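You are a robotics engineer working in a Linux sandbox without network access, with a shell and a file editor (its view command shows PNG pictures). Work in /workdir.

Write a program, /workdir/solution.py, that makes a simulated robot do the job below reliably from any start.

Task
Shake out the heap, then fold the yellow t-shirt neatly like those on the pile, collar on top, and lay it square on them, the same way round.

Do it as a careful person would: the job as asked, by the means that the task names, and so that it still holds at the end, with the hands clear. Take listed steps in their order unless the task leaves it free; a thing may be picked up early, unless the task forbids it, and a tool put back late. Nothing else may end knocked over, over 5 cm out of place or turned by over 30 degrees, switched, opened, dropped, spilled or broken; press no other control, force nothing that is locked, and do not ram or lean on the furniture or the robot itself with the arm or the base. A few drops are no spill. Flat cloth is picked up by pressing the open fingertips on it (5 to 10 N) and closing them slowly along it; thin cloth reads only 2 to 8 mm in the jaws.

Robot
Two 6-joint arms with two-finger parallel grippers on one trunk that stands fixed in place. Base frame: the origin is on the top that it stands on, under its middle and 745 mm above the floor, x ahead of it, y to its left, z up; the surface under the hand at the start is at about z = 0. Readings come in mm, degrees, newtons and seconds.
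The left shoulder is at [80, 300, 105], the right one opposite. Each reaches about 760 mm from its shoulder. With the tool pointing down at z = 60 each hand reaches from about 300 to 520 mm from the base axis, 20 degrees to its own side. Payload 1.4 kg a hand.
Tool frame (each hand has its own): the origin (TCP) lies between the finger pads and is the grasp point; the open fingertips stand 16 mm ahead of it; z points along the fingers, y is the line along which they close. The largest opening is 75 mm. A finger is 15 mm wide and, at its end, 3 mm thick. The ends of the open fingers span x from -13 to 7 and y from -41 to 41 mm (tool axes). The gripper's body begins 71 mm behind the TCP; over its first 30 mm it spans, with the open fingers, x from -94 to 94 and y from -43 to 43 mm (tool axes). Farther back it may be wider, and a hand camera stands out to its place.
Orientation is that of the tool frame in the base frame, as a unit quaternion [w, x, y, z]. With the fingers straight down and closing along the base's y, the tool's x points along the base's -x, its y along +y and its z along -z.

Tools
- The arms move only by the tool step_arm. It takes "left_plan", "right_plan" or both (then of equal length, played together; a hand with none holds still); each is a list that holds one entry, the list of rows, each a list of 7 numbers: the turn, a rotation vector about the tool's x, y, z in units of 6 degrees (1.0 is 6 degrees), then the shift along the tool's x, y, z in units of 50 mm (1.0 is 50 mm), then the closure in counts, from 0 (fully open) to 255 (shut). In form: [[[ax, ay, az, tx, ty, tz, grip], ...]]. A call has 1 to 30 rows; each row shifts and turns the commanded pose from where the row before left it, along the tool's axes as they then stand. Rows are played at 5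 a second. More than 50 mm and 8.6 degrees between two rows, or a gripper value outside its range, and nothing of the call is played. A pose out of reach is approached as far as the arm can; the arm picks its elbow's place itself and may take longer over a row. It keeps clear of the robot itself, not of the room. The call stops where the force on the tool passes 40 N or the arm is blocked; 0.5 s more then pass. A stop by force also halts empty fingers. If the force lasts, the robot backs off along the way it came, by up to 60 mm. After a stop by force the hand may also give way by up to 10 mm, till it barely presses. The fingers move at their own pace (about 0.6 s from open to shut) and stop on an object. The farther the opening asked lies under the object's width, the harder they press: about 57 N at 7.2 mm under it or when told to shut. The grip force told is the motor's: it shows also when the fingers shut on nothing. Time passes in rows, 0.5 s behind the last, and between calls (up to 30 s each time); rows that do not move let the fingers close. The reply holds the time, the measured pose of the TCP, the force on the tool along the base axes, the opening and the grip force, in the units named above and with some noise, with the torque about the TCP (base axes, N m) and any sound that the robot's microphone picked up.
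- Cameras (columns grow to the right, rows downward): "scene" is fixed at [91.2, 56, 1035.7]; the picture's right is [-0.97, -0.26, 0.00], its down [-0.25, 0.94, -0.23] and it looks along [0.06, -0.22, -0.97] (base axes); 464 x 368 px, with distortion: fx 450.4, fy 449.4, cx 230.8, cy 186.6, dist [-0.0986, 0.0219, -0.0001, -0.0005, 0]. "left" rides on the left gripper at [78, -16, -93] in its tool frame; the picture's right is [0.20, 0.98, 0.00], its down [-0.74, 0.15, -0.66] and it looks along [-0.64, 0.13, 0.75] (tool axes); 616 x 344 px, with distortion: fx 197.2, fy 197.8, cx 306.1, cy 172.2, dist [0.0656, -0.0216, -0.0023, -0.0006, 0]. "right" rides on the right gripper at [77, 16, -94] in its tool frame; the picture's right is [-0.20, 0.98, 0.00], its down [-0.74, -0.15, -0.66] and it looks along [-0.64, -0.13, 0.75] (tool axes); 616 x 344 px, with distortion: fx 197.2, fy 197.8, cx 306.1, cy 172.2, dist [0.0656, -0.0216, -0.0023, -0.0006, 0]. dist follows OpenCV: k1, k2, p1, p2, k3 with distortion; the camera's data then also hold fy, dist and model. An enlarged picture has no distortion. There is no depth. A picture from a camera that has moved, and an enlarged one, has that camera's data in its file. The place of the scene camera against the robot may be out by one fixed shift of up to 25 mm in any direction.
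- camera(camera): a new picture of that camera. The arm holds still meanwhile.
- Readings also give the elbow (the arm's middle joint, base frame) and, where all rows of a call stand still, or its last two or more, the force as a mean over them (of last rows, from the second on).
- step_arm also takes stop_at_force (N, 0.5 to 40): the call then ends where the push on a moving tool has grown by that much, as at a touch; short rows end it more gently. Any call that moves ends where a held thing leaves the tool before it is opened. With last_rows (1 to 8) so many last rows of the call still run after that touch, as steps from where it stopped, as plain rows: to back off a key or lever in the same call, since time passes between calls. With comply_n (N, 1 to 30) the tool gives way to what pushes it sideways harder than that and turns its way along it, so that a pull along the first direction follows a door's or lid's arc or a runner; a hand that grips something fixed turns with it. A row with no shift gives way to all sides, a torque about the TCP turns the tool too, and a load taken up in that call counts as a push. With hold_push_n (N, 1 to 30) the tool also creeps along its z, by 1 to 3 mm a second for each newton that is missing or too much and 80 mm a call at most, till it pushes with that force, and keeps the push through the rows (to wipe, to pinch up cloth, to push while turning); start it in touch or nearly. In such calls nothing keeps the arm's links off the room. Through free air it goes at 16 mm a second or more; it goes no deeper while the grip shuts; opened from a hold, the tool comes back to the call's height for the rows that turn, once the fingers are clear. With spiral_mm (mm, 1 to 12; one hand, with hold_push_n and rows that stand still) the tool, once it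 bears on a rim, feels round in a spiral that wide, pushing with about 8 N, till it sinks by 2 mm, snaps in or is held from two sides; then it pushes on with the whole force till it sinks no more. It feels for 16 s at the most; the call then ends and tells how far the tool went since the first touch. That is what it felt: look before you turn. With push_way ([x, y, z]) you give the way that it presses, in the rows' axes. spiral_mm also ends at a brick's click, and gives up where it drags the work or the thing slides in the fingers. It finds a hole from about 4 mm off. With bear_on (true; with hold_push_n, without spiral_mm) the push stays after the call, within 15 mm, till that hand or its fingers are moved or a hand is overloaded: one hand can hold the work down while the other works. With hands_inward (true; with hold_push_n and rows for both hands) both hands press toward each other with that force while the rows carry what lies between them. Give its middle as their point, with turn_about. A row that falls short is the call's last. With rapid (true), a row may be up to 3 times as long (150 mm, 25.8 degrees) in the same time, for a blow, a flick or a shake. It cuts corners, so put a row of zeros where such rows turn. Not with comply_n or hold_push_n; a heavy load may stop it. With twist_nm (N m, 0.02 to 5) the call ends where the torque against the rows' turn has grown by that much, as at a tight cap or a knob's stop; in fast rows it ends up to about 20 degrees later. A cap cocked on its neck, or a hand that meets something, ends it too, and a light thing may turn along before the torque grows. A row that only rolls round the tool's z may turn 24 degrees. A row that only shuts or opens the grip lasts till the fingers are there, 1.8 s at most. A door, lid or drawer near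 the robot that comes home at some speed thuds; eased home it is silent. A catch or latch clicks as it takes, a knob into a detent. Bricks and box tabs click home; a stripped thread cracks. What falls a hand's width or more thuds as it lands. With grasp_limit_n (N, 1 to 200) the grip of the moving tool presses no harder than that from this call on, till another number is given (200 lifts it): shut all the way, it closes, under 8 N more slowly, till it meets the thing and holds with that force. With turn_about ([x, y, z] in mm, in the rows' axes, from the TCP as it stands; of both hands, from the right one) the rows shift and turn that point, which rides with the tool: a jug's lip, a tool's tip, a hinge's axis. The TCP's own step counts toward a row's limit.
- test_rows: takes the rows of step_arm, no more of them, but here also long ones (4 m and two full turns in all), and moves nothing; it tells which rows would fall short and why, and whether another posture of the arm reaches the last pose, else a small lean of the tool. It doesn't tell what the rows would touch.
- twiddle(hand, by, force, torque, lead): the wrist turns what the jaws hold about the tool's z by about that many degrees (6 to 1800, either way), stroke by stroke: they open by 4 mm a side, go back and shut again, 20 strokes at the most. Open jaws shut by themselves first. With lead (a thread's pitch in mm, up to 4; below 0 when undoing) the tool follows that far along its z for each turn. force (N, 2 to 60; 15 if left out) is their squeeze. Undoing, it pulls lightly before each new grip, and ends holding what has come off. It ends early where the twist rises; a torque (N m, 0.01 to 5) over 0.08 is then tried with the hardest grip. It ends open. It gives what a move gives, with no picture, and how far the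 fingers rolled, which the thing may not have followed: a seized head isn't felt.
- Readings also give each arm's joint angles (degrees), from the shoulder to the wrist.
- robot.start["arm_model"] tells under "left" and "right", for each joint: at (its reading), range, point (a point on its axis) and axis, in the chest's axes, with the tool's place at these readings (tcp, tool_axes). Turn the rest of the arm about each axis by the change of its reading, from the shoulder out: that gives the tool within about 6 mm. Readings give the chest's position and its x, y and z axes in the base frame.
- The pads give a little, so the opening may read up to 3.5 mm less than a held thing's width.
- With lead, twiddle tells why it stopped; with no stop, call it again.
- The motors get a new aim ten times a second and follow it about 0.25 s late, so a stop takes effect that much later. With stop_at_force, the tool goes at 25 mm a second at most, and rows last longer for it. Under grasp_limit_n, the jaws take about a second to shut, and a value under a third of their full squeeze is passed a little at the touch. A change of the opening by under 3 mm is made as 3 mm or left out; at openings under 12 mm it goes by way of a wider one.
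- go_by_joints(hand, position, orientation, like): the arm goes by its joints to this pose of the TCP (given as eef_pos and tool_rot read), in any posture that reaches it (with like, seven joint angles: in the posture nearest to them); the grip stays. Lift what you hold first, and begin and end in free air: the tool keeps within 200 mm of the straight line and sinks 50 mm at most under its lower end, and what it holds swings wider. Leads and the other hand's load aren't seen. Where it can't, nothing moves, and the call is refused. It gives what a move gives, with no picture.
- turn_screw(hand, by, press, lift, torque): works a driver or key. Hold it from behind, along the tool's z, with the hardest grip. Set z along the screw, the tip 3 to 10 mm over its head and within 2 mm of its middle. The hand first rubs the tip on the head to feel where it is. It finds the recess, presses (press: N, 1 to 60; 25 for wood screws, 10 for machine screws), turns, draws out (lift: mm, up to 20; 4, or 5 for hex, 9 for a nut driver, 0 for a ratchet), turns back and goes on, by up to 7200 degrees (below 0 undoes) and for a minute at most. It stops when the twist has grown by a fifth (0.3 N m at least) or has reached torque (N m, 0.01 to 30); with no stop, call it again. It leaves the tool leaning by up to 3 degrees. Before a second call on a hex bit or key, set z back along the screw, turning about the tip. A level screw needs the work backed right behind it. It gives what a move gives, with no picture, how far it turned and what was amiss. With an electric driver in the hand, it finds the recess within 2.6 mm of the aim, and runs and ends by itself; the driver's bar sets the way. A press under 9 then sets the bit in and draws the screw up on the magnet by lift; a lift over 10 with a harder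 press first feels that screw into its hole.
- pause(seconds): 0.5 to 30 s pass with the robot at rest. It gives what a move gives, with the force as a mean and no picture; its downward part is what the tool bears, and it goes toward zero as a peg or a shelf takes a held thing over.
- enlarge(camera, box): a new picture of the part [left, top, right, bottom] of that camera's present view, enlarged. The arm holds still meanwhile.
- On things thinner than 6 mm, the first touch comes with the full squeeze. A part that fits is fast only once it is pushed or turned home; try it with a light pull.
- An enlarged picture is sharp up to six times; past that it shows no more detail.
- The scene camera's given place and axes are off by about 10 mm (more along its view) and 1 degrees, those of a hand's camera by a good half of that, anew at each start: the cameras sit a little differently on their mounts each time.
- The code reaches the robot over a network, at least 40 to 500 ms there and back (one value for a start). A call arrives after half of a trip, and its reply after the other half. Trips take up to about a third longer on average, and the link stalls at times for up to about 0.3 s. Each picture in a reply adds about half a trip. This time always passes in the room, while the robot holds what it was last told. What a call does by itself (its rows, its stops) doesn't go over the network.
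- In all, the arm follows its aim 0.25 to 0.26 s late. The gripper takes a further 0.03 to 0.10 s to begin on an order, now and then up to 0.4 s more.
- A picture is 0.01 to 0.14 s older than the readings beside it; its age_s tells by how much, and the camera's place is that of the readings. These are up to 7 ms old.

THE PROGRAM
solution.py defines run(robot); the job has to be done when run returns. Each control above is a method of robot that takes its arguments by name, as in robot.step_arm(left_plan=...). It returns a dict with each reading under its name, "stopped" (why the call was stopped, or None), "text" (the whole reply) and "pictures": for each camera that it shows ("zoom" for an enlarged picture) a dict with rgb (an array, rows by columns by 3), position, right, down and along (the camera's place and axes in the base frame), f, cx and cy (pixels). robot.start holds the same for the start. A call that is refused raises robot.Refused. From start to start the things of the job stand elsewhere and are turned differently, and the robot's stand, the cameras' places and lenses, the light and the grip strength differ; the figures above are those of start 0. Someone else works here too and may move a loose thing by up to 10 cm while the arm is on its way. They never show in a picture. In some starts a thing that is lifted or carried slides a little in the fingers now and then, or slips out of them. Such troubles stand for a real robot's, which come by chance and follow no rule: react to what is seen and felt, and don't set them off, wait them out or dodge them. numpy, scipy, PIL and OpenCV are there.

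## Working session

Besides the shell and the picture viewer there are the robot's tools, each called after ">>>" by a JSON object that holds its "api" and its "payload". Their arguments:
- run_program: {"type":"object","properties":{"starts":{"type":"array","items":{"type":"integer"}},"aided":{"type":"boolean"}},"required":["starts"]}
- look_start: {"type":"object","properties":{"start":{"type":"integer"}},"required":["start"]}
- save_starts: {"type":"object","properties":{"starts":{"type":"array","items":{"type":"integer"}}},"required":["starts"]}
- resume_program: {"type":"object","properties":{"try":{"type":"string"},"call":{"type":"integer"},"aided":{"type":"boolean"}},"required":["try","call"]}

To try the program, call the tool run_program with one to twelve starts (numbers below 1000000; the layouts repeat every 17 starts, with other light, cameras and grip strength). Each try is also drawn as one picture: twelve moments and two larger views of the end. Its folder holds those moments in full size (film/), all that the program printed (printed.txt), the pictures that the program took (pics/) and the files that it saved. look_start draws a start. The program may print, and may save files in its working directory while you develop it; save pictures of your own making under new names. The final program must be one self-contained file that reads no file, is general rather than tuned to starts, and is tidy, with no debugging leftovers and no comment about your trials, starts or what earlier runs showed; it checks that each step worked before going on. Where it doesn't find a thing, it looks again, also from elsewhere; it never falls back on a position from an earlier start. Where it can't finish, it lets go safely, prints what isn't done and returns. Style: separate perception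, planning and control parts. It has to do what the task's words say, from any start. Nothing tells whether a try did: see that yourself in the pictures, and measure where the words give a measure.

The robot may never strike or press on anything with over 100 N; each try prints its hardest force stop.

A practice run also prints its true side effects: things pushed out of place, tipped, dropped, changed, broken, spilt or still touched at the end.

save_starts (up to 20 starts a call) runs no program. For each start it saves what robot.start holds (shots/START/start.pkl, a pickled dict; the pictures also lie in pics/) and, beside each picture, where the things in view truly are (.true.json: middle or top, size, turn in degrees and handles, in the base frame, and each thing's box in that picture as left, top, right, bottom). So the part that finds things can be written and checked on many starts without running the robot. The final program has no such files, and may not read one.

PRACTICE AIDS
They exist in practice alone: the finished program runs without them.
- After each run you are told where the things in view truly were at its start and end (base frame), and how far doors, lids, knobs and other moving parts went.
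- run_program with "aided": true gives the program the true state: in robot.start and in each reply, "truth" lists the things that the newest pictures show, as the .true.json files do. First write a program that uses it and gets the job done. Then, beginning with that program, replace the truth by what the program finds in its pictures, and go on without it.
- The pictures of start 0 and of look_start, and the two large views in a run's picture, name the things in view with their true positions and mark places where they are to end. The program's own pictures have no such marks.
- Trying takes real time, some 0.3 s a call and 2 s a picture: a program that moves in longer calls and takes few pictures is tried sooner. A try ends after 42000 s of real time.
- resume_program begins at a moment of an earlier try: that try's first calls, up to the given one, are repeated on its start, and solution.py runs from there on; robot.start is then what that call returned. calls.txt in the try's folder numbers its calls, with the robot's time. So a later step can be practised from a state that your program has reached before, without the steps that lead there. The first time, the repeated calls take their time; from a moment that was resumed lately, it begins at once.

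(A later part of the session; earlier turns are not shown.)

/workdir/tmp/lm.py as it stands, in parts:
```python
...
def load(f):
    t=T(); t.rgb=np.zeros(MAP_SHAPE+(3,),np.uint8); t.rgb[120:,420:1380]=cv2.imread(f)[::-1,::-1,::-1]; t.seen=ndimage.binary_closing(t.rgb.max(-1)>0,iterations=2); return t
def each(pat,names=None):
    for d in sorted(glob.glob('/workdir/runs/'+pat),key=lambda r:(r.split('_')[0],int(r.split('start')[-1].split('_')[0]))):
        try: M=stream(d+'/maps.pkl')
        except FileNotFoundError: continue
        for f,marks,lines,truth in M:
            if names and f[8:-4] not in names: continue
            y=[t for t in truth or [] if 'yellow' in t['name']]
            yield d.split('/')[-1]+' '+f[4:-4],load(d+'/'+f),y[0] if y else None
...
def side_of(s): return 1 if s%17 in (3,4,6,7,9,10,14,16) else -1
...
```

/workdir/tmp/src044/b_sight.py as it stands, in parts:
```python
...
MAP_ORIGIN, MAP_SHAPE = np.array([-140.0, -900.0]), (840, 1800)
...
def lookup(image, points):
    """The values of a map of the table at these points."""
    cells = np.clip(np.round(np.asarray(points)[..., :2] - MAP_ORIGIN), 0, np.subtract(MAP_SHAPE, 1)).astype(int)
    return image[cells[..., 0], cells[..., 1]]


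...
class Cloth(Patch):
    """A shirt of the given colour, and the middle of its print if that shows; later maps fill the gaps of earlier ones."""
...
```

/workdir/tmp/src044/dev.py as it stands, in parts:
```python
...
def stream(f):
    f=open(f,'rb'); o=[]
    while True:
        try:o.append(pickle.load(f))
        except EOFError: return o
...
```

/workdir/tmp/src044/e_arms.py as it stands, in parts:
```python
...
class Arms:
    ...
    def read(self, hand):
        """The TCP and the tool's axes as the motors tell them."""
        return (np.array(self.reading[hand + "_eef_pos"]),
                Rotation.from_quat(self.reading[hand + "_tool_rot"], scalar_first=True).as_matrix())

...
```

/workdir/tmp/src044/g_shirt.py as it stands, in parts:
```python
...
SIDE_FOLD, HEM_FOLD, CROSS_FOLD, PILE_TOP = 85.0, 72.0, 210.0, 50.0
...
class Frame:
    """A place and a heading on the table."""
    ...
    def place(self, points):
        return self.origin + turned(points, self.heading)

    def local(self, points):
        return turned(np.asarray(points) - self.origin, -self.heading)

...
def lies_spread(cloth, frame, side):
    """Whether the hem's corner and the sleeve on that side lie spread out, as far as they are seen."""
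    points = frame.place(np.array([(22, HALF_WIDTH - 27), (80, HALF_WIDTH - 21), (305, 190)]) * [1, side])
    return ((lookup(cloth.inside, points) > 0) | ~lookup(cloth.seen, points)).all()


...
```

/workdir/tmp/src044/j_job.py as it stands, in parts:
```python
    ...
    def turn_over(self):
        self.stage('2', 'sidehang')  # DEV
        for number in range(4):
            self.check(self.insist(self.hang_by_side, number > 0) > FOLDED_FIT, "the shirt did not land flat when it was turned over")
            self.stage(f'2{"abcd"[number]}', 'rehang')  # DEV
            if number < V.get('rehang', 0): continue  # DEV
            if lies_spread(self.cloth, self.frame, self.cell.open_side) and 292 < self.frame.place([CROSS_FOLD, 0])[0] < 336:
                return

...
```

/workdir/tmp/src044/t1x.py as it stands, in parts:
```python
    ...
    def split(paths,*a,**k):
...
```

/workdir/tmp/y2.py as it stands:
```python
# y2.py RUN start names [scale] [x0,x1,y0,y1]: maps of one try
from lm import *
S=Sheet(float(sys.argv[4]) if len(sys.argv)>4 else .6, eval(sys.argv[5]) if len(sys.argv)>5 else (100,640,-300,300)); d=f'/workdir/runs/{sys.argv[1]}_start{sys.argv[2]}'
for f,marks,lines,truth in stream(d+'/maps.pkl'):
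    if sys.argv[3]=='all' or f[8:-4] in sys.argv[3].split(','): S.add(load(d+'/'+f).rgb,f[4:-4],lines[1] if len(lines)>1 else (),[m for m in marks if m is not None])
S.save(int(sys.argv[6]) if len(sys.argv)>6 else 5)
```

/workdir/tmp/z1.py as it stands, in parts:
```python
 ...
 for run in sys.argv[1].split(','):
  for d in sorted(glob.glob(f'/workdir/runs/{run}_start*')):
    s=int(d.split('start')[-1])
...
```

```bash
cd /workdir/tmp; python y2.py 044 223 all .55; python -c "
import cv2; print(cv2.imread('a.png').shape)"; grep "^#" ../runs/044_start223/log.txt | sed -n '/located hem/,/located half/p' | cut -c1-250 | tail -n 50
```

```text
(1188, 1650, 3)
# located hem [156.3  -3.8] -2.1 0.9 141429.0
# survey [19, 26] [-0.1 -0.2  0.9 -3.5 -1.4  2.8 -0.2  0.3  0.3 -1.6 -1.5 -0.4 -0.3 -0.2  0.5  2.2 -6.9 -4.   0.1 -0.8  0.2  6.4 -0.3 -6.7 -0.7  0.6 -0.8 25.1 -5.  -1.4  3.5]
# located hem [154.5  -5.7] -2.1 0.9 142831.0
# take {'left': array([ 177.1, -142.1,   16.7,   33.9,  -24.4,   -6.8]), 'right': array([ 451.9, -219.6,   16.6,   15.9,   24.7,   15.4])} {'right': array([443.8,   3.9,  28.8, -22.1,  37.1, -15. ]), 'left': array([174.1,  -1.4,  24.1, -29.1,   4.6, 
# mid right 0.1 7.3 short 7.3 [-4.3 -3.6  8. ] 24.8
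# mid left -0.8 7.1 short 8.0 [ 2.4 -2.3  8.7] 27.4
# pinched right Scoop 38 lag 2.7 gap 2.2 [ 9.3 -0.2 -0.5]
# pinched left Scoop 38 lag 7.7 gap 2.9 [ -2.8 -11.1   4.9]
# corrected 1.0 {'right': array([9.2, 0.6]), 'left': array([-2. , 11.2])}
# opened [38, 38] [2.1, 2.9]
# located side [152.   -5.8] -3.6 0.82 97309.0
# take {'left': array([466.7, 163.7,  16.5,  -3.6,   7.5,  -8.5]), 'right': array([182.9, 121.3,  16.5, -39.6, -11.3,  -1.1])} {'left': array([434. , -31.2,  28.4, -11.6,  38.9,  10.4]), 'right': array([169.4,  -0.7,  27.6,  50.4,  14.1,  45.4])}
# mid left 1.6 6.6 short 5.0 [ 1.9  1.9 10.2] 22.8
# mid right 0.3 8.5 short 8.2 [1.9 0.4 9.4] 28.7
# pinched left Scoop 38 lag 1.2 gap 2.7 [-0.1  1.2 -2.7]
# pinched right Scoop 38 lag 7.3 gap 3.1 [ 1.8  8.  -1.2]
# corrected 1.0 {'left': array([-0.4, -1.1]), 'right': array([ 0.8, -8.1])}
# opened [38, 38] [2.7, 2.8]
# located side [141.9   2.7] -3.2 0.66 61191.0
# take {'left': array([ 179.4,   55.4,   15.8, -111.2,   -1.8,  -37.9]), 'right': array([186. , -58.3,  16.1, 104.8,   3.4,  34. ])} {'left': array([530.1,  35.7,  32.8, -66.2,  16.2, -36.6]), 'right': array([512.7, -85.2,  32.8,  74.8,  10.5,  38.6]
# mid left 1.9 10.3 short 8.4 [-3.   6.9 14.7] 29.5
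# mid right -0.5 18.8 short 19.3 [-4.1 -9.1 20.8] 29.5
# mid left 1.9 10.3 short 8.5 [-4.2  7.  16.1] 29.5
# mid right -0.5 25.6 short 18.3 [-7.8 -5.9 14.1] 29.5
# mid left 1.9 11.3 short 9.4 [-1.  -0.1  3.6] 29.4
# mid right -0.5 2.2 short -12.4 [ 0.5 -0.4  0.3] 29.1
# pinched left Scoop 45 lag 6.7 gap 3.4 [-8.6 -3.6  4.5]
# pinched right Scoop 45 lag -5.1 gap 2.7 [4.7 2.5 4.5]
# mid right 1.0 24.1 short 23.2 [ -7.3 -15.   31.5] 37.1
# mid right 1.0 31.8 short 21.6 [-7.5 -9.  17.9] 37.2
# mid right 1.0 32.4 short 13.5 [-9.1 -4.6  6.4] 37.2
# pinched right Scoop 45 lag -2.1 gap 3.6 [6.1 6.3 4.7]
# corrected 1.0 {'left': array([ 8. , -4.6]), 'right': array([-5. ,  7.1])}
# opened [48, 48] [3.1, 3.6]
# located half [158.5  29.6] -6.6 0.76 34061.0
```

View /workdir/tmp/a.png

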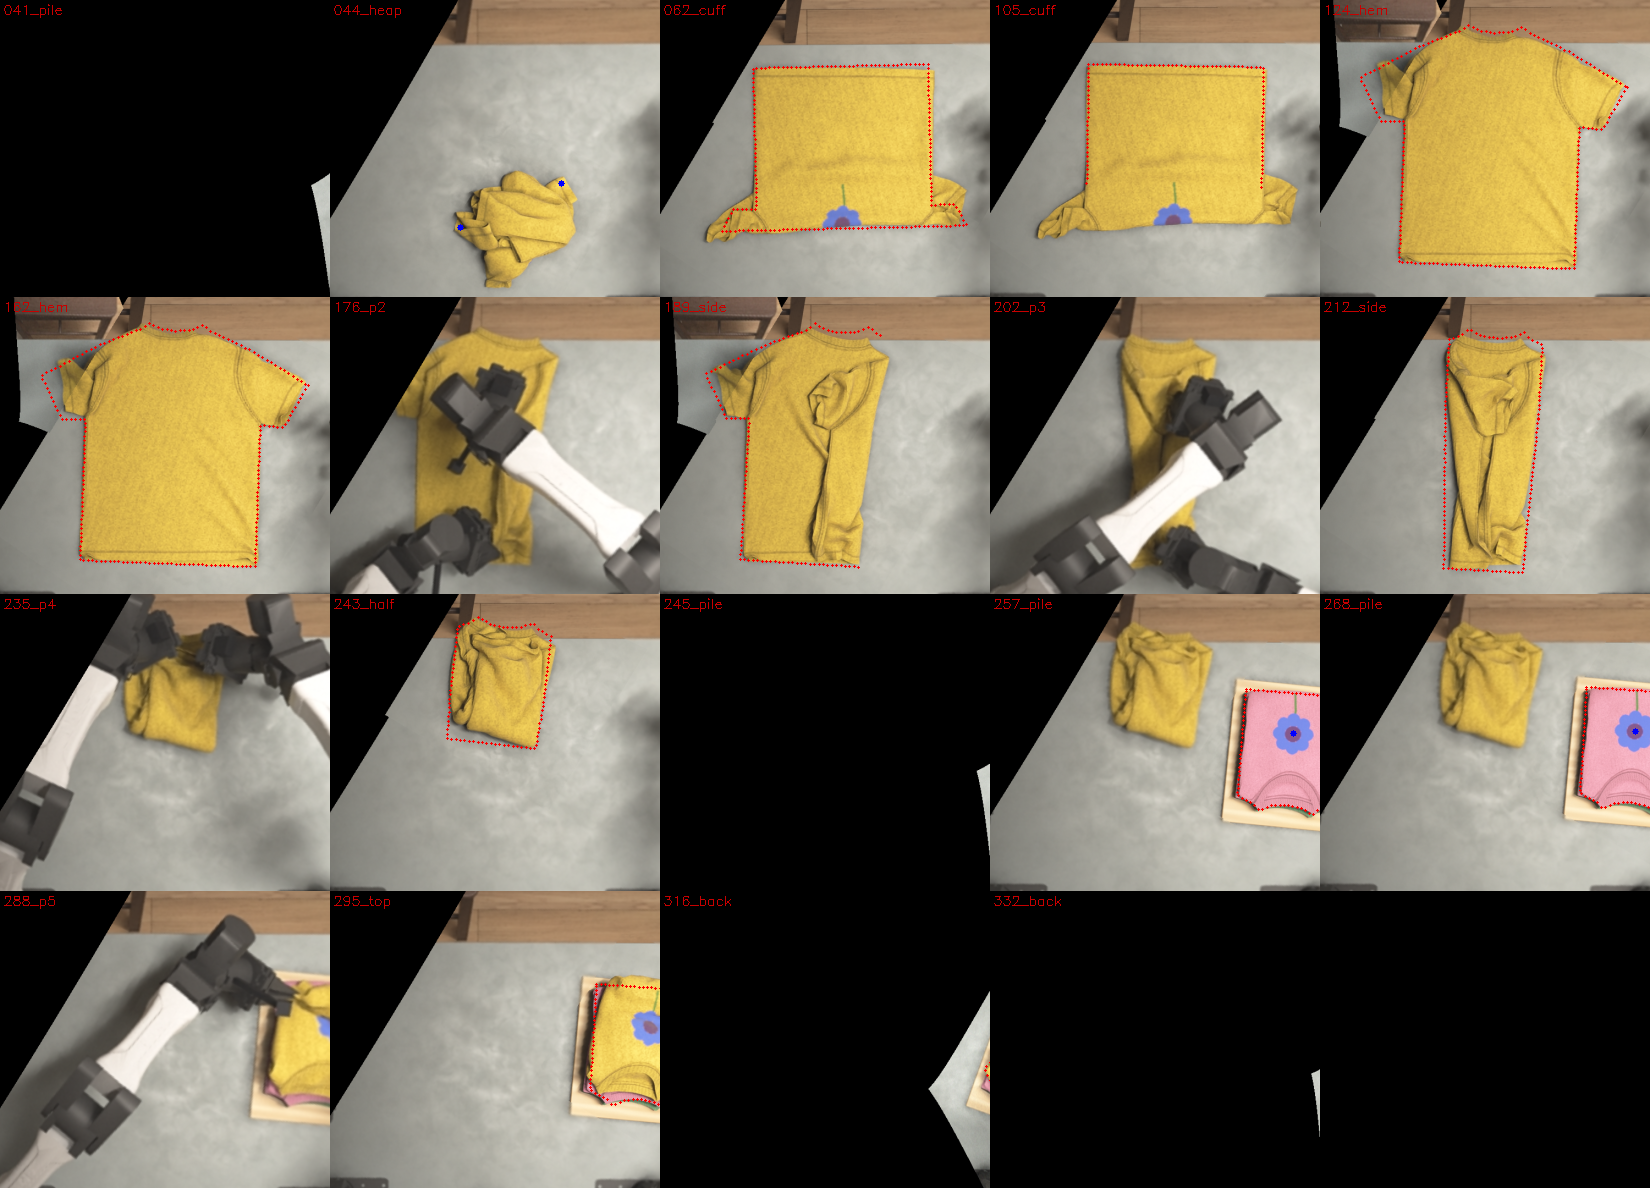

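```bash
cd /workdir/tmp; cat > z3.py <<'EOF'
# z3.py RUNS side name [scale]: last map of that name in each try, in its fitted frame
from lm import *
sc=float(sys.argv[4]) if len(sys.argv)>4 else .55; ims=[]
for run in sys.argv[1].split(','):
  for d in sorted(glob.glob(f'/workdir/runs/{run}_start*')):
    s=int(d.split('start')[-1])
    if sys.argv[2]!='LR'[side_of(s)<0]: continue
    L=[l for l in open(d+'/log.txt').read().split('\n') if l.startswith('# located')]
    M=[m for m in stream(d+'/maps.pkl') if m[0][8:-4] in('cuff','hem','flank','side','tuck','half','sidehang','rehang','over')]
    P=[(l,m) for l,m in zip(L,M) if m[0][8:-4] in sys.argv[3].split(',')]
    if not P: continue
    l,m=P[0 if sys.argv[3]=='side' else -1]; F=Frame(np.array(l[l.index('[')+1:l.index(']')].split(),float),float(l.split(']')[1].split()[0])); t=load(d+'/'+m[0])
    U,W=np.meshgrid(np.arange(460,-30,-1/sc),np.arange(270,-270,-1/sc),indexing='ij')
    Q=(F.place(np.stack([U,W],-1))-MAP_ORIGIN).astype(np.float32); im=cv2.remap(t.rgb[...,::-1].copy(),Q[...,1],Q[...,0],cv2.INTER_LINEAR)
    for q in F.local(m[2][1]): cv2.circle(im,(int((270-q[1])*sc),int((460-q[0])*sc)),1,(0,0,255),-1)
    cv2.putText(im,f'{run} {s} n{len(P)} '+l.split(']')[1].split()[1],(3,13),0,.5,(255,0,0),1); ims.append(im)
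n=6
while len(ims)%n: ims.append(ims[0]*0)
cv2.imwrite('a.png',np.vstack([np.hstack(ims[i:i+n]) for i in range(0,len(ims),n)]))
EOF
python z3.py 040,042,044 R hem; cp a.png a1.png; python z3.py 042,044 L hem; cp a.png a2.png; python z3.py 042,044 L sidehang,rehang; python -c "
import cv2,numpy as np; cv2.imwrite('a.png',np.vstack([cv2.imread('a2.png'),cv2.imread('a.png')]))"
```

```text
(no output)
```

View /workdir/tmp/a1.png

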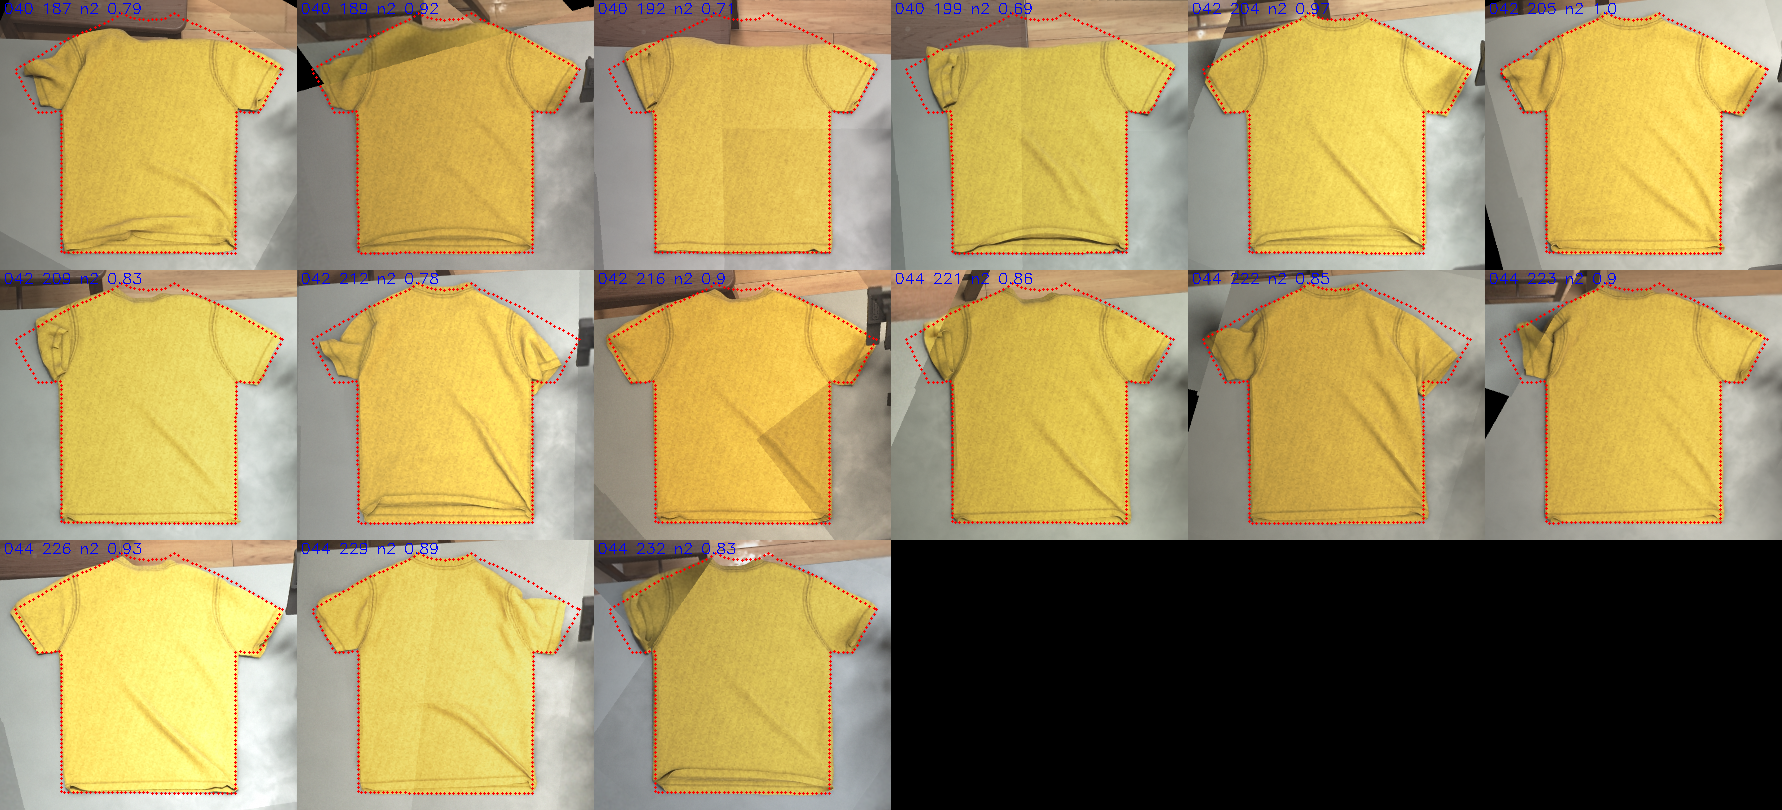

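View /workdir/tmp/a.png

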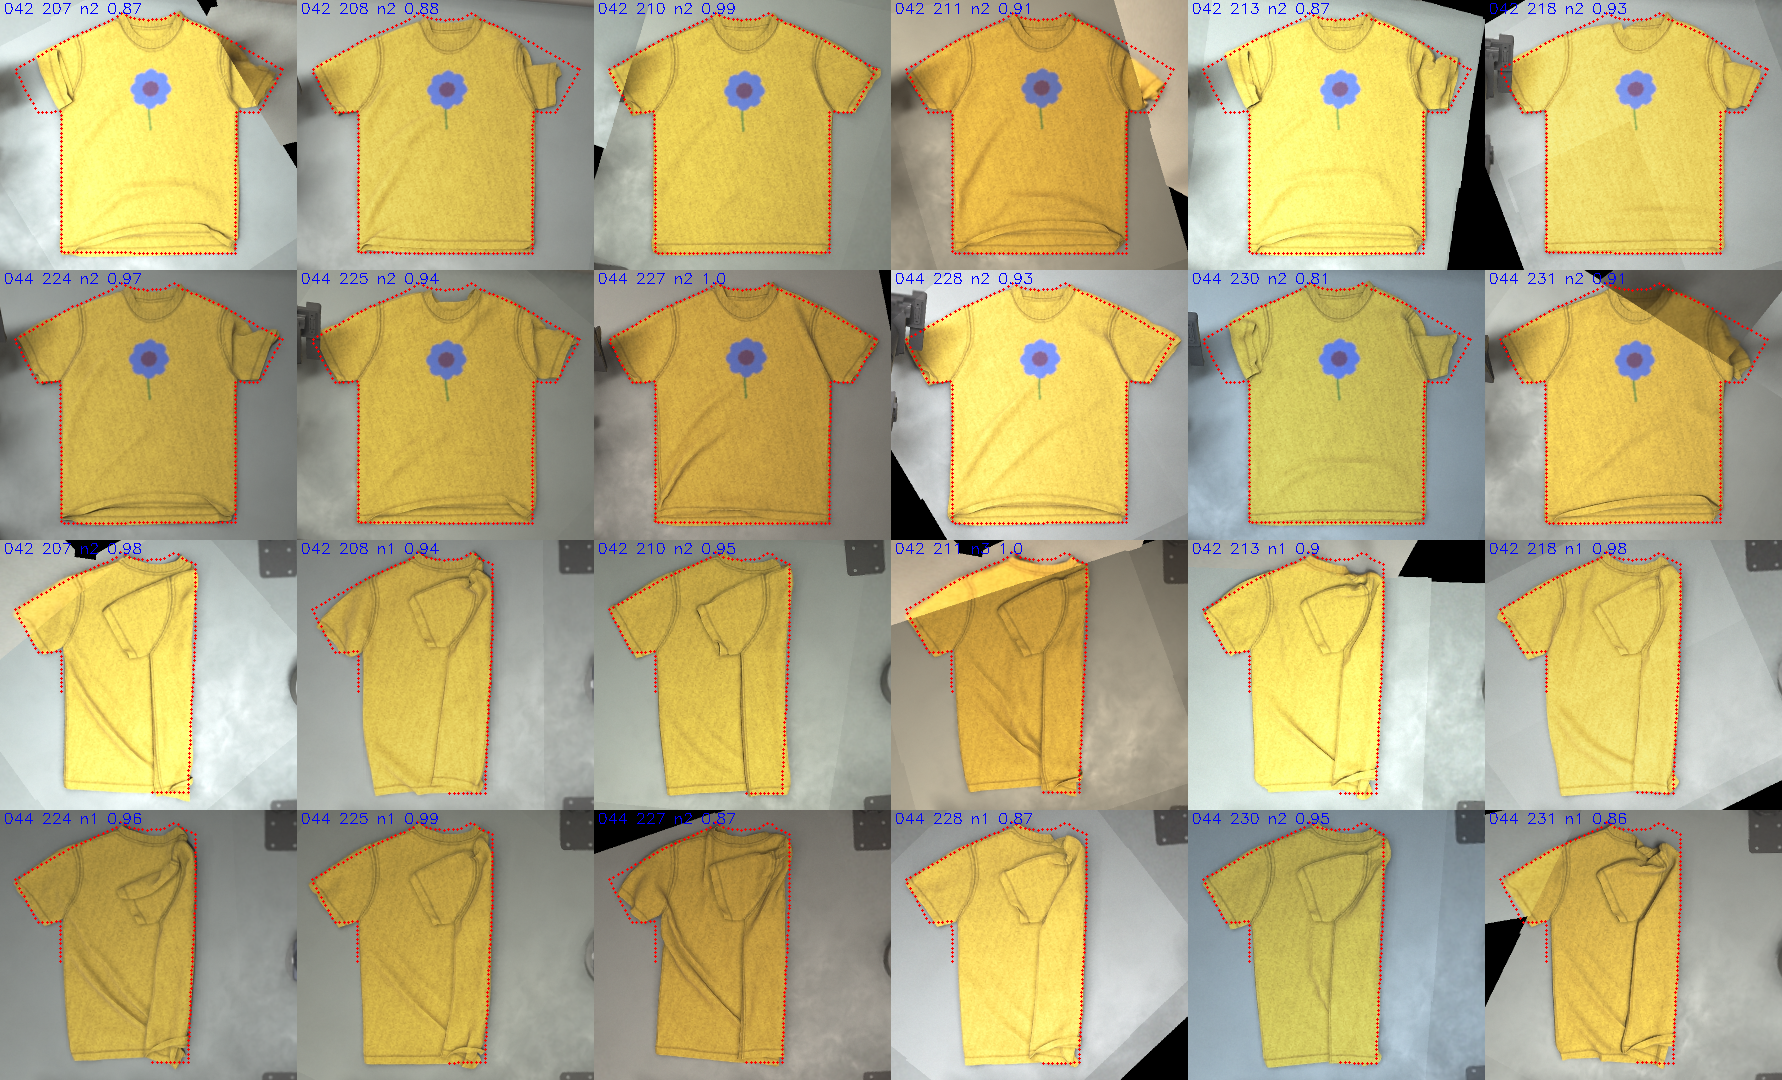

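```bash
cd /workdir/tmp; cat > z4.py <<'EOF'
from lm import *
ims=[]; sc=1.3
for run in sys.argv[1].split(','):
  for d in sorted(glob.glob(f'/workdir/runs/{run}_start*')):
    s=int(d.split('start')[-1])
    if side_of(s)<0: continue
    L=[l for l in open(d+'/log.txt').read().split('\n') if l.startswith('# located')]
    M=[m for m in stream(d+'/maps.pkl') if m[0][8:-4] in('cuff','hem','flank','side','tuck','half','sidehang','rehang','over')]
    for l,m in zip(L,M):
        if m[0][8:-4] not in ('sidehang','rehang'): continue
        F=Frame(np.array(l[l.index('[')+1:l.index(']')].split(),float),float(l.split(']')[1].split()[0])); t=load(d+'/'+m[0]); c=Cloth([t])
        y=[t for t in m[3] if 'yellow' in t['name']]; N=F.local(np.array(y[0]['neck'][:2])) if y else None
        P=F.place(np.array([(420,-20),(425,-40),(425,-55),(412,-70),(425,52)]))
        print(run,s,m[0][8:-4].ljust(8),lookup(c.inside,P),lookup(c.seen,P)*1,'neck',N,'spread',lies_spread(c,F,1),round(F.place([CROSS_FOLD,0])[0]))
        U,W=np.meshgrid(np.arange(455,335,-1/sc),np.arange(90,-110,-1/sc),indexing='ij')
        Q=(F.place(np.stack([U,W],-1))-MAP_ORIGIN).astype(np.float32); im=cv2.remap(t.rgb[...,::-1].copy(),Q[...,1],Q[...,0],cv2.INTER_LINEAR)
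        for q in F.local(m[2][1]): cv2.circle(im,(int((90-q[1])*sc),int((455-q[0])*sc)),1,(0,0,255),-1)
        cv2.putText(im,f'{run} {s} '+m[0][8:-4],(3,13),0,.5,(255,0,0),1); ims.append(im)
n=7
while len(ims)%n: ims.append(ims[0]*0)
cv2.imwrite('a.png',np.vstack([np.hstack(ims[i:i+n]) for i in range(0,len(ims),n)]))
EOF
python z4.py 040,042,044
```

```text
040 190 sidehang [-4.  -7.4 -5.  -6.2  8. ] [1 1 1 1 1] neck [413.2  -4.5] spread True 303
040 191 sidehang [-4.  -2.   5.8  2.2  7. ] [1 1 1 1 1] neck [410.4 -14.4] spread False 309
040 191 rehang   [-4.  -6.4  1.4  8.6  5. ] [1 1 1 1 1] neck [408.8 -18.6] spread True 314
040 193 sidehang [3.  1.  4.2 5.8 3.2] [1 1 1 1 1] neck [426.9 -22.8] spread False 309
040 193 rehang   [ 5.   1.   5.8 12.4  5.4] [1 1 1 1 1] neck [427.7 -24.2] spread True 313
040 194 sidehang [ -9.4 -28.4 -42.8 -54.    2.2] [1 1 1 1 1] neck [419.8  -5.6] spread True 315
040 196 sidehang [-6.  -9.4 -3.2  2.   3.6] [1 1 1 1 1] neck [410.3  -7.9] spread True 312
040 197 sidehang [-11.6 -17.  -15.   -5.    7.6] [1 1 1 1 1] neck [403.8   1.5] spread False 308
040 197 rehang   [ -5.  -15.4 -16.   -8.4   1.4] [1 1 1 1 1] neck [416.1 -11.4] spread False 306
040 197 rehang   [ -9.2 -19.8 -25.4 -10.8  -2. ] [1 1 1 1 1] neck [409.3 -14.6] spread True 305
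040 203 sidehang [ -8.8 -16.4 -19.4  -8.    3. ] [1 1 1 1 1] neck [408.1 -10.2] spread True 300
042 207 sidehang [-3.6 -6.4 -2.8  2.   1. ] [1 1 1 1 1] neck [412.7 -12.5] spread False 302
042 207 rehang   [-3.  -4.2  3.6  9.8  2. ] [1 1 1 1 1] neck [413.5 -10.5] spread True 304
042 208 sidehang [ 4.   5.   7.2 -2.   9.2] [1 1 1 1 1] neck [416.5  -5.1] spread True 312
042 210 sidehang [ 2.  -3.  -4.2  3.2  5.6] [1 1 1 1 1] neck [424.8 -21.2] spread False 303
042 210 rehang   [ 1.  -2.8  2.   2.   5.4] [1 1 1 1 1] neck [424.4 -26.2] spread True 302
042 211 sidehang [ 1.   2.8 -1.   7.   4.2] [1 1 1 1 1] neck [425.7  -2.9] spread False 306
042 211 rehang   [-2.  -3.   3.6 12.   5.8] [1 1 1 1 1] neck [425.9  -3.4] spread False 312
042 211 rehang   [-2.  -3.   4.2 10.6  6.6] [1 1 1 1 1] neck [424.5  -0.6] spread True 311
042 213 sidehang [ -8.6 -26.6 -25.2 -11.6   5.4] [1 1 1 1 1] neck [412.   -0.2] spread True 306
042 218 sidehang [-2.8 -1.   2.8  2.2 10.6] [1 1 1 1 1] neck [415.3  -7.1] spread True 317
044 224 sidehang [-5.4 -1.4  5.4  1.   5. ] [1 1 1 1 1] neck [410.6  -7.2] spread True 305
044 225 sidehang [-3.  -3.   7.   8.   9.2] [1 1 1 1 1] neck [409.2  -8.9] spread True 310
044 227 sidehang [ -9.8 -16.  -16.   -9.2   1. ] [1 1 1 1 1] neck [413.8 -23.3] spread False 295
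044 227 rehang   [-3.  -3.  -6.6  5.   5.2] [1 1 1 1 1] neck [416.9  -2.1] spread True 306
044 228 sidehang [ -4.2 -13.  -10.2  -5.    4.4] [1 1 1 1 1] neck [418.7  -9.8] spread True 312
044 230 sidehang [ -1.4  -7.6 -12.2  -2.8   2.8] [1 1 1 1 1] neck [413.9  -7.2] spread False 313
044 230 rehang   [-2.2 -7.  -2.2  7.   2.2] [1 1 1 1 1] neck [412.9  -7.4] spread True 313
044 231 sidehang [-16.8 -27.  -24.  -14.6   2.8] [1 1 1 1 1] neck [414.1   0.9] spread True 300
```

View /workdir/tmp/a.png

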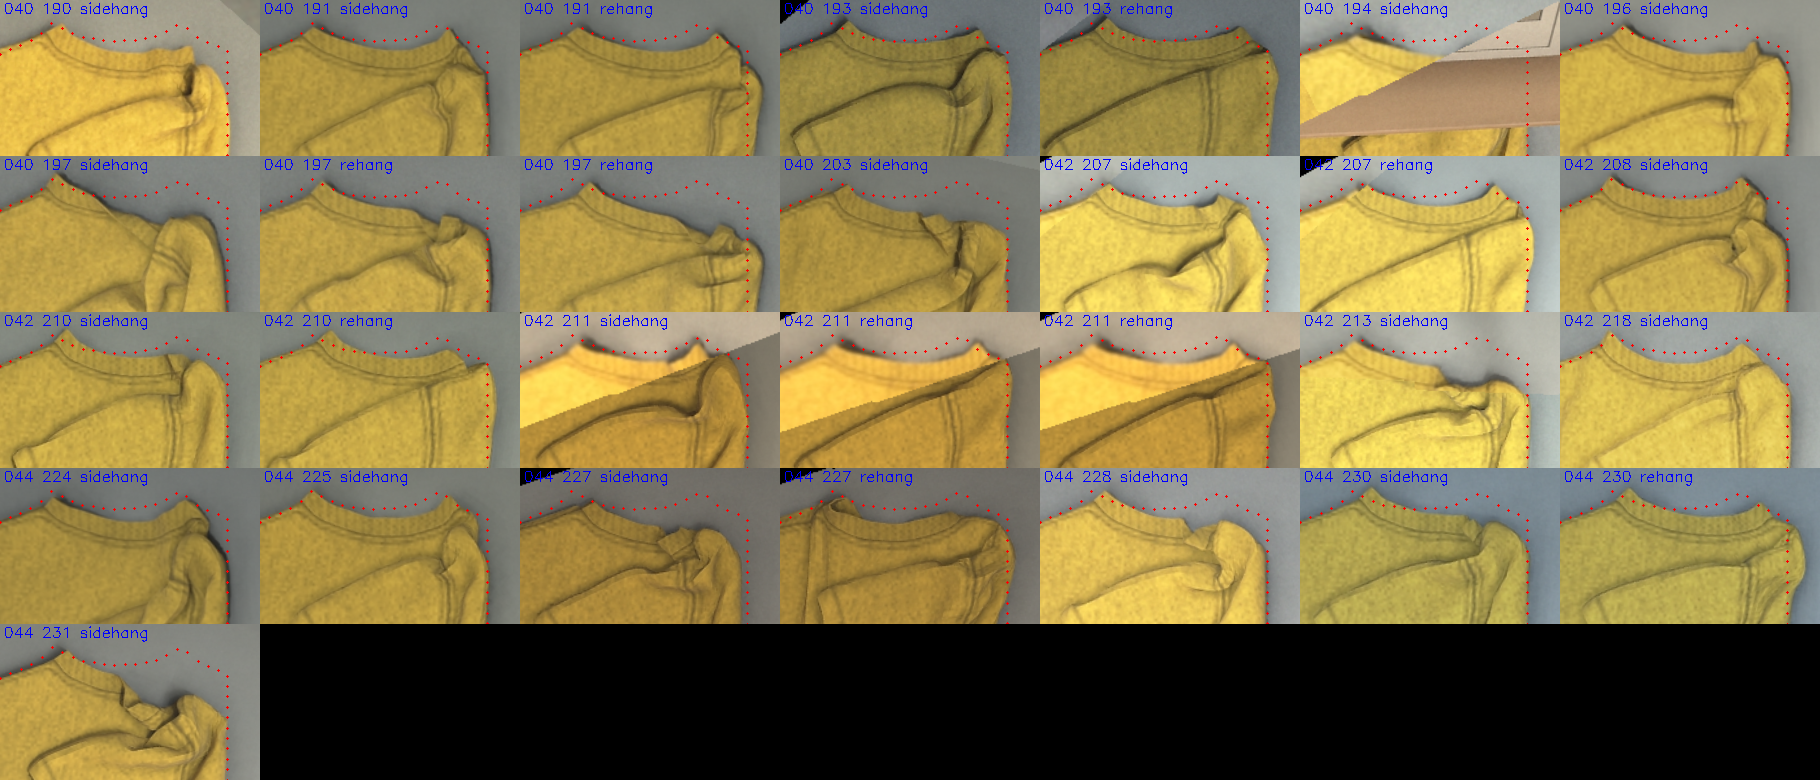

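```bash
cd /workdir/tmp; cat > z5.py <<'EOF'
import sys,glob,re,numpy as np
np.set_printoptions(precision=0,suppress=True,linewidth=200)
for run in sys.argv[1].split(','):
 for d in sorted(glob.glob(f'/workdir/runs/{run}_start*')):
    L=open(d+'/log.txt').read().split('\n')
    T=lambda l:{n:np.array([x,y,a],float) for n,x,y,a in re.findall(r"\('(\S+)', (\S+), (\S+), (\S+)\)",l)}
    P=[l for l in L if l.startswith('# pile [')]; B=[l for l in L if l.startswith('# back')]
    if not B: continue
    est=lambda s:np.array(re.search(r'\[([^\]]*)\]\s+(\S+)',s).expand(r'\1 \2').split(),float)
    h=[T(l) for l in P if 'oar' in T(l)]
    home=est(P[1]); th=[T(l) for l in P[:2] if 'oar' in T(l)]
    o=''
    for l in B:
        g,s=est(l.split('->')[0]),est(l.split('->')[1]); o+=' | aim %s got %s'%(g-home,s-home)
    e=T(B[-1]); print(run,d[-3:],'home',home,'from',est(P[-1]),o,'TRUE',e['oar']-th[-1]['oar'] if th and 'oar' in e else '?')
EOF
python z5.py 044,042; grep -n "def wrap" -A4 ../src/*.py
```

```text
044 221 home [ 345. -631. -165.] from [ 373. -235. -174.]  | aim [ 16. 264.   0.] got [ 27. 270.   1.] | aim [ 10. 135.   0.] got [ 21. 139.  -2.] | aim [-8.  0.  0.] got [ 9.  6. -2.] TRUE [12.  4. -2.]
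044 222 home [ 387. -597. -161.] from [ 381. -246. -171.]  | aim [ -7. 176.   0.] got [ -1. 181.   0.] | aim [-8.  0.  0.] got [13. 13.  0.] TRUE [10.  7.  0.]
044 223 home [ 319. -542.  157.] from [ 355. -269.  176.]  | aim [ 14. 136.   3.] got [ 19. 139.   5.] | aim [-8.  0. -1.] got [-13.   6.  -1.] TRUE [-17.   5.  -1.]
044 224 home [ 96. 540.  -3.] from [406. 130.  12.]  | aim [ 247. -273.   17.] got [ 271. -280.   15.] | aim [ 195. -140.   17.] got [ 213. -135.   19.] | aim [130.   0.  16.] got [141.   3.  18.] | aim [-8.  0.  1.] got [-16.  -3.   2.] TRUE [-21.   2.   1.]
044 225 home [ 95. 579.  -4.] from [409. 149.  15.]  | aim [ 246. -287.   17.] got [ 267. -294.   13.] | aim [ 194. -147.   17.] got [ 203. -141.   19.] | aim [120.   0.  16.] got [127.   4.  18.] | aim [-8.  0.  3.] got [-13.  -6.   3.] TRUE [-17.  -1.  -1.]
044 226 home [ 303. -490.  178.] from [ 384. -240. -177.]  | aim [  36.  125. -360.] got [ 50. 129.  -2.] | aim [-8.  0. -0.] got [ 8. -7.  2.] TRUE [ 8. -4. -3.]
044 227 home [164. 565.  31.] from [409. 130.  19.]  | aim [ 173. -290.   -5.] got [ 191. -300.   -9.] | aim [ 111. -150.   -2.] got [ 100. -175.   22.] TRUE [ 193. -352.  -10.]
044 228 home [150. 679.  23.] from [404. 117.  16.]  | aim [ 189. -421.   -1.] got [ 199. -420.   -5.] | aim [ 130. -280.   -1.] got [ 134. -281.    1.] | aim [  63. -141.    1.] got [  58. -147.    2.] | aim [-8.  0. -1.] got [ 0. -1.  1.] TRUE [-4.  6.  1.]
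044 229 home [ 378. -577. -155.] from [ 380. -251. -168.]  | aim [ -3. 163.   0.] got [ 12. 179.   0.] | aim [11. -0. -1.] got [35. 19. -1.] TRUE [34. 13.  0.]
044 230 home [ 58. 590. -16.] from [422. 123.   8.]  | aim [ 299. -312.   17.] got [ 322. -317.   16.] | aim [ 249. -157.   17.] got [ 277. -163.   20.] | aim [228. -74.  17.] got [245. -79.  21.] | aim [119. -39.   5.] got [116. -46.   5.] | aim [-8.  0.  0.] got [-18.  -3.   2.] TRUE [-18.   1.   1.]
044 231 home [ 74. 607.  -0.] from [404. 116.  13.]  | aim [ 260. -327.   18.] got [ 276. -338.   16.] | aim [ 198. -169.   17.] got [ 210. -174.   18.] | aim [165. -87.  18.] got [161. -90.  19.] | aim [120.   0.  16.] got [129.  -2.  18.] | aim [-8.  0.  2.] got [-9. -5.  2.] TRUE [-10.   4.   2.]
044 232 home [ 338. -554.  179.] from [ 381. -249. -179.]  | aim [  18.  153. -360.] got [  24.  159. -359.] | aim [  -8.    0. -359.] got [   4.    0. -358.] TRUE [ 5. -2.  3.]
042 204 home [ 349. -629. -165.] from [ 377. -253. -180.]  | aim [ 10. 188.  -2.] got [ 17. 202.  -4.] | aim [  5. 101.  -1.] got [ 18. 115.  -4.] | aim [-8.  0.  0.] got [11. 21. -4.] | aim [ 5. -3. -1.] got [11.  6. -3.] TRUE [11. -1. -1.]
042 205 home [ 389. -596. -161.] from [ 384. -258. -176.]  | aim [ -7. 169.  -1.] got [  5. 198.  -1.] | aim [-1. 99.  0.] got [  7. 105.  -4.] | aim [-8.  0.  0.] got [12. 26. -4.] | aim [ 7. -3. -1.] got [ 2. -4. -2.] TRUE [ 6. -2. -5.]
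042 207 home [ 98. 540.  -3.] from [405. 141.  16.]  | aim [ 245. -266.   16.] got [ 270. -274.   14.] | aim [ 195. -137.   17.] got [ 225. -152.   18.] | aim [120.   0.  16.] got [150.  -7.  19.] | aim [-8.  0.  2.] got [-13.  -5.   3.] TRUE [-15.   2.   2.]
042 208 home [ 99. 578.  -4.] from [414. 151.  17.]  | aim [ 247. -285.   16.] got [ 265. -297.   12.] | aim [ 188. -148.   17.] got [ 209. -162.   19.] | aim [120.   0.  18.] got [132. -22.  19.] | aim [-8.  0.  4.] got [ 23. -17.  10.] | aim [-10.  -5.   6.] got [ 18. -14.   9.] | aim [-9. -4.  6.] got [ 21. -16.   9.] | aim [-10.  -4.   6.] got [ 17. -17.   7.] | aim [-10.  -6.   4.] got [ 14. -16.   8.] TRUE [ 96. -42.  27.]
042 209 home [ 300. -486.  178.] from [ 354. -230.  179.]  | aim [ 23. 128.  -0.] got [ 36. 135.  -3.] | aim [-8.  0.  1.] got [   0.    9. -356.] TRUE [ 3. 11.  0.]
042 210 home [164. 567.  32.] from [409. 140.  23.]  | aim [ 174. -284.   -6.] got [ 186. -292.  -10.] | aim [ 108. -146.   -5.] got [ 118. -151.   -2.] | aim [30.  0. -1.] got [ 34. -25.   2.] | aim [-8.  1. -0.] got [19.  2. -0.] TRUE [11.  3. -2.]
042 211 home [154. 678.  22.] from [403. 124.  20.]  | aim [ 185. -416.    1.] got [ 205. -426.   -3.] | aim [ 134. -284.    0.] got [ 134. -284.    0.] | aim [  63. -142.    0.] got [  83. -166.    1.] | aim [-8.  0. -1.] got [  76. -109.    1.] | aim [-8.  0.  0.] got [ 10. -36.  13.] | aim [-8.  0.  9.] got [  3. -24.  12.] | aim [-8.  0.  9.] got [  2. -23.  12.] | aim [-8.  0.  9.] got [  0. -22.  12.] TRUE [-22.  -2.   9.]
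042 212 home [ 381. -575. -155.] from [ 381. -260. -169.]  | aim [ -4. 158.   1.] got [  8. 178.  -1.] | aim [ 5. -0. -1.] got [36. 28. -4.] TRUE [35. 22. -2.]
042 213 home [ 57. 591. -16.] from [417. 148.   8.]  | aim [ 297. -295.   17.] got [ 323. -307.   16.] | aim [ 250. -152.   18.] got [ 287. -185.   18.] | aim [236. -86.  17.] got [ 256. -117.   23.] | aim [172.  20.  17.] got [206.   5.  19.] | aim [99.  2.  7.] got [84.  4.  6.] | aim [-8.  0. -0.] got [-17.   5.   1.] TRUE [-11.   5.   2.]
042 216 home [ 325. -565.  174.] from [ 352. -292.  172.]  | aim [ 10. 136.   0.] got [ 14. 148.   1.] | aim [-8.  0.  0.] got [ 5. 20.  1.] TRUE [ 3. 13.  1.]
042 218 home [ 70. 577.   1.] from [404. 143.  17.]  | aim [ 266. -289.   18.] got [ 278. -287.   13.] | aim [ 204. -144.   17.] got [ 222. -156.   17.] | aim [130.   0.  16.] got [155. -22.  17.] | aim [-8. -1.  1.] got [ -0. -10.  -0.] TRUE [  3. -21.   0.]
../src/a_head.py:59:def wrap(angle, period=360.0):
../src/a_head.py-60-    return (angle + period / 2) % period - period / 2
../src/a_head.py-61-
../src/a_head.py-62-
../src/a_head.py-63-def turned(points, angle):
```

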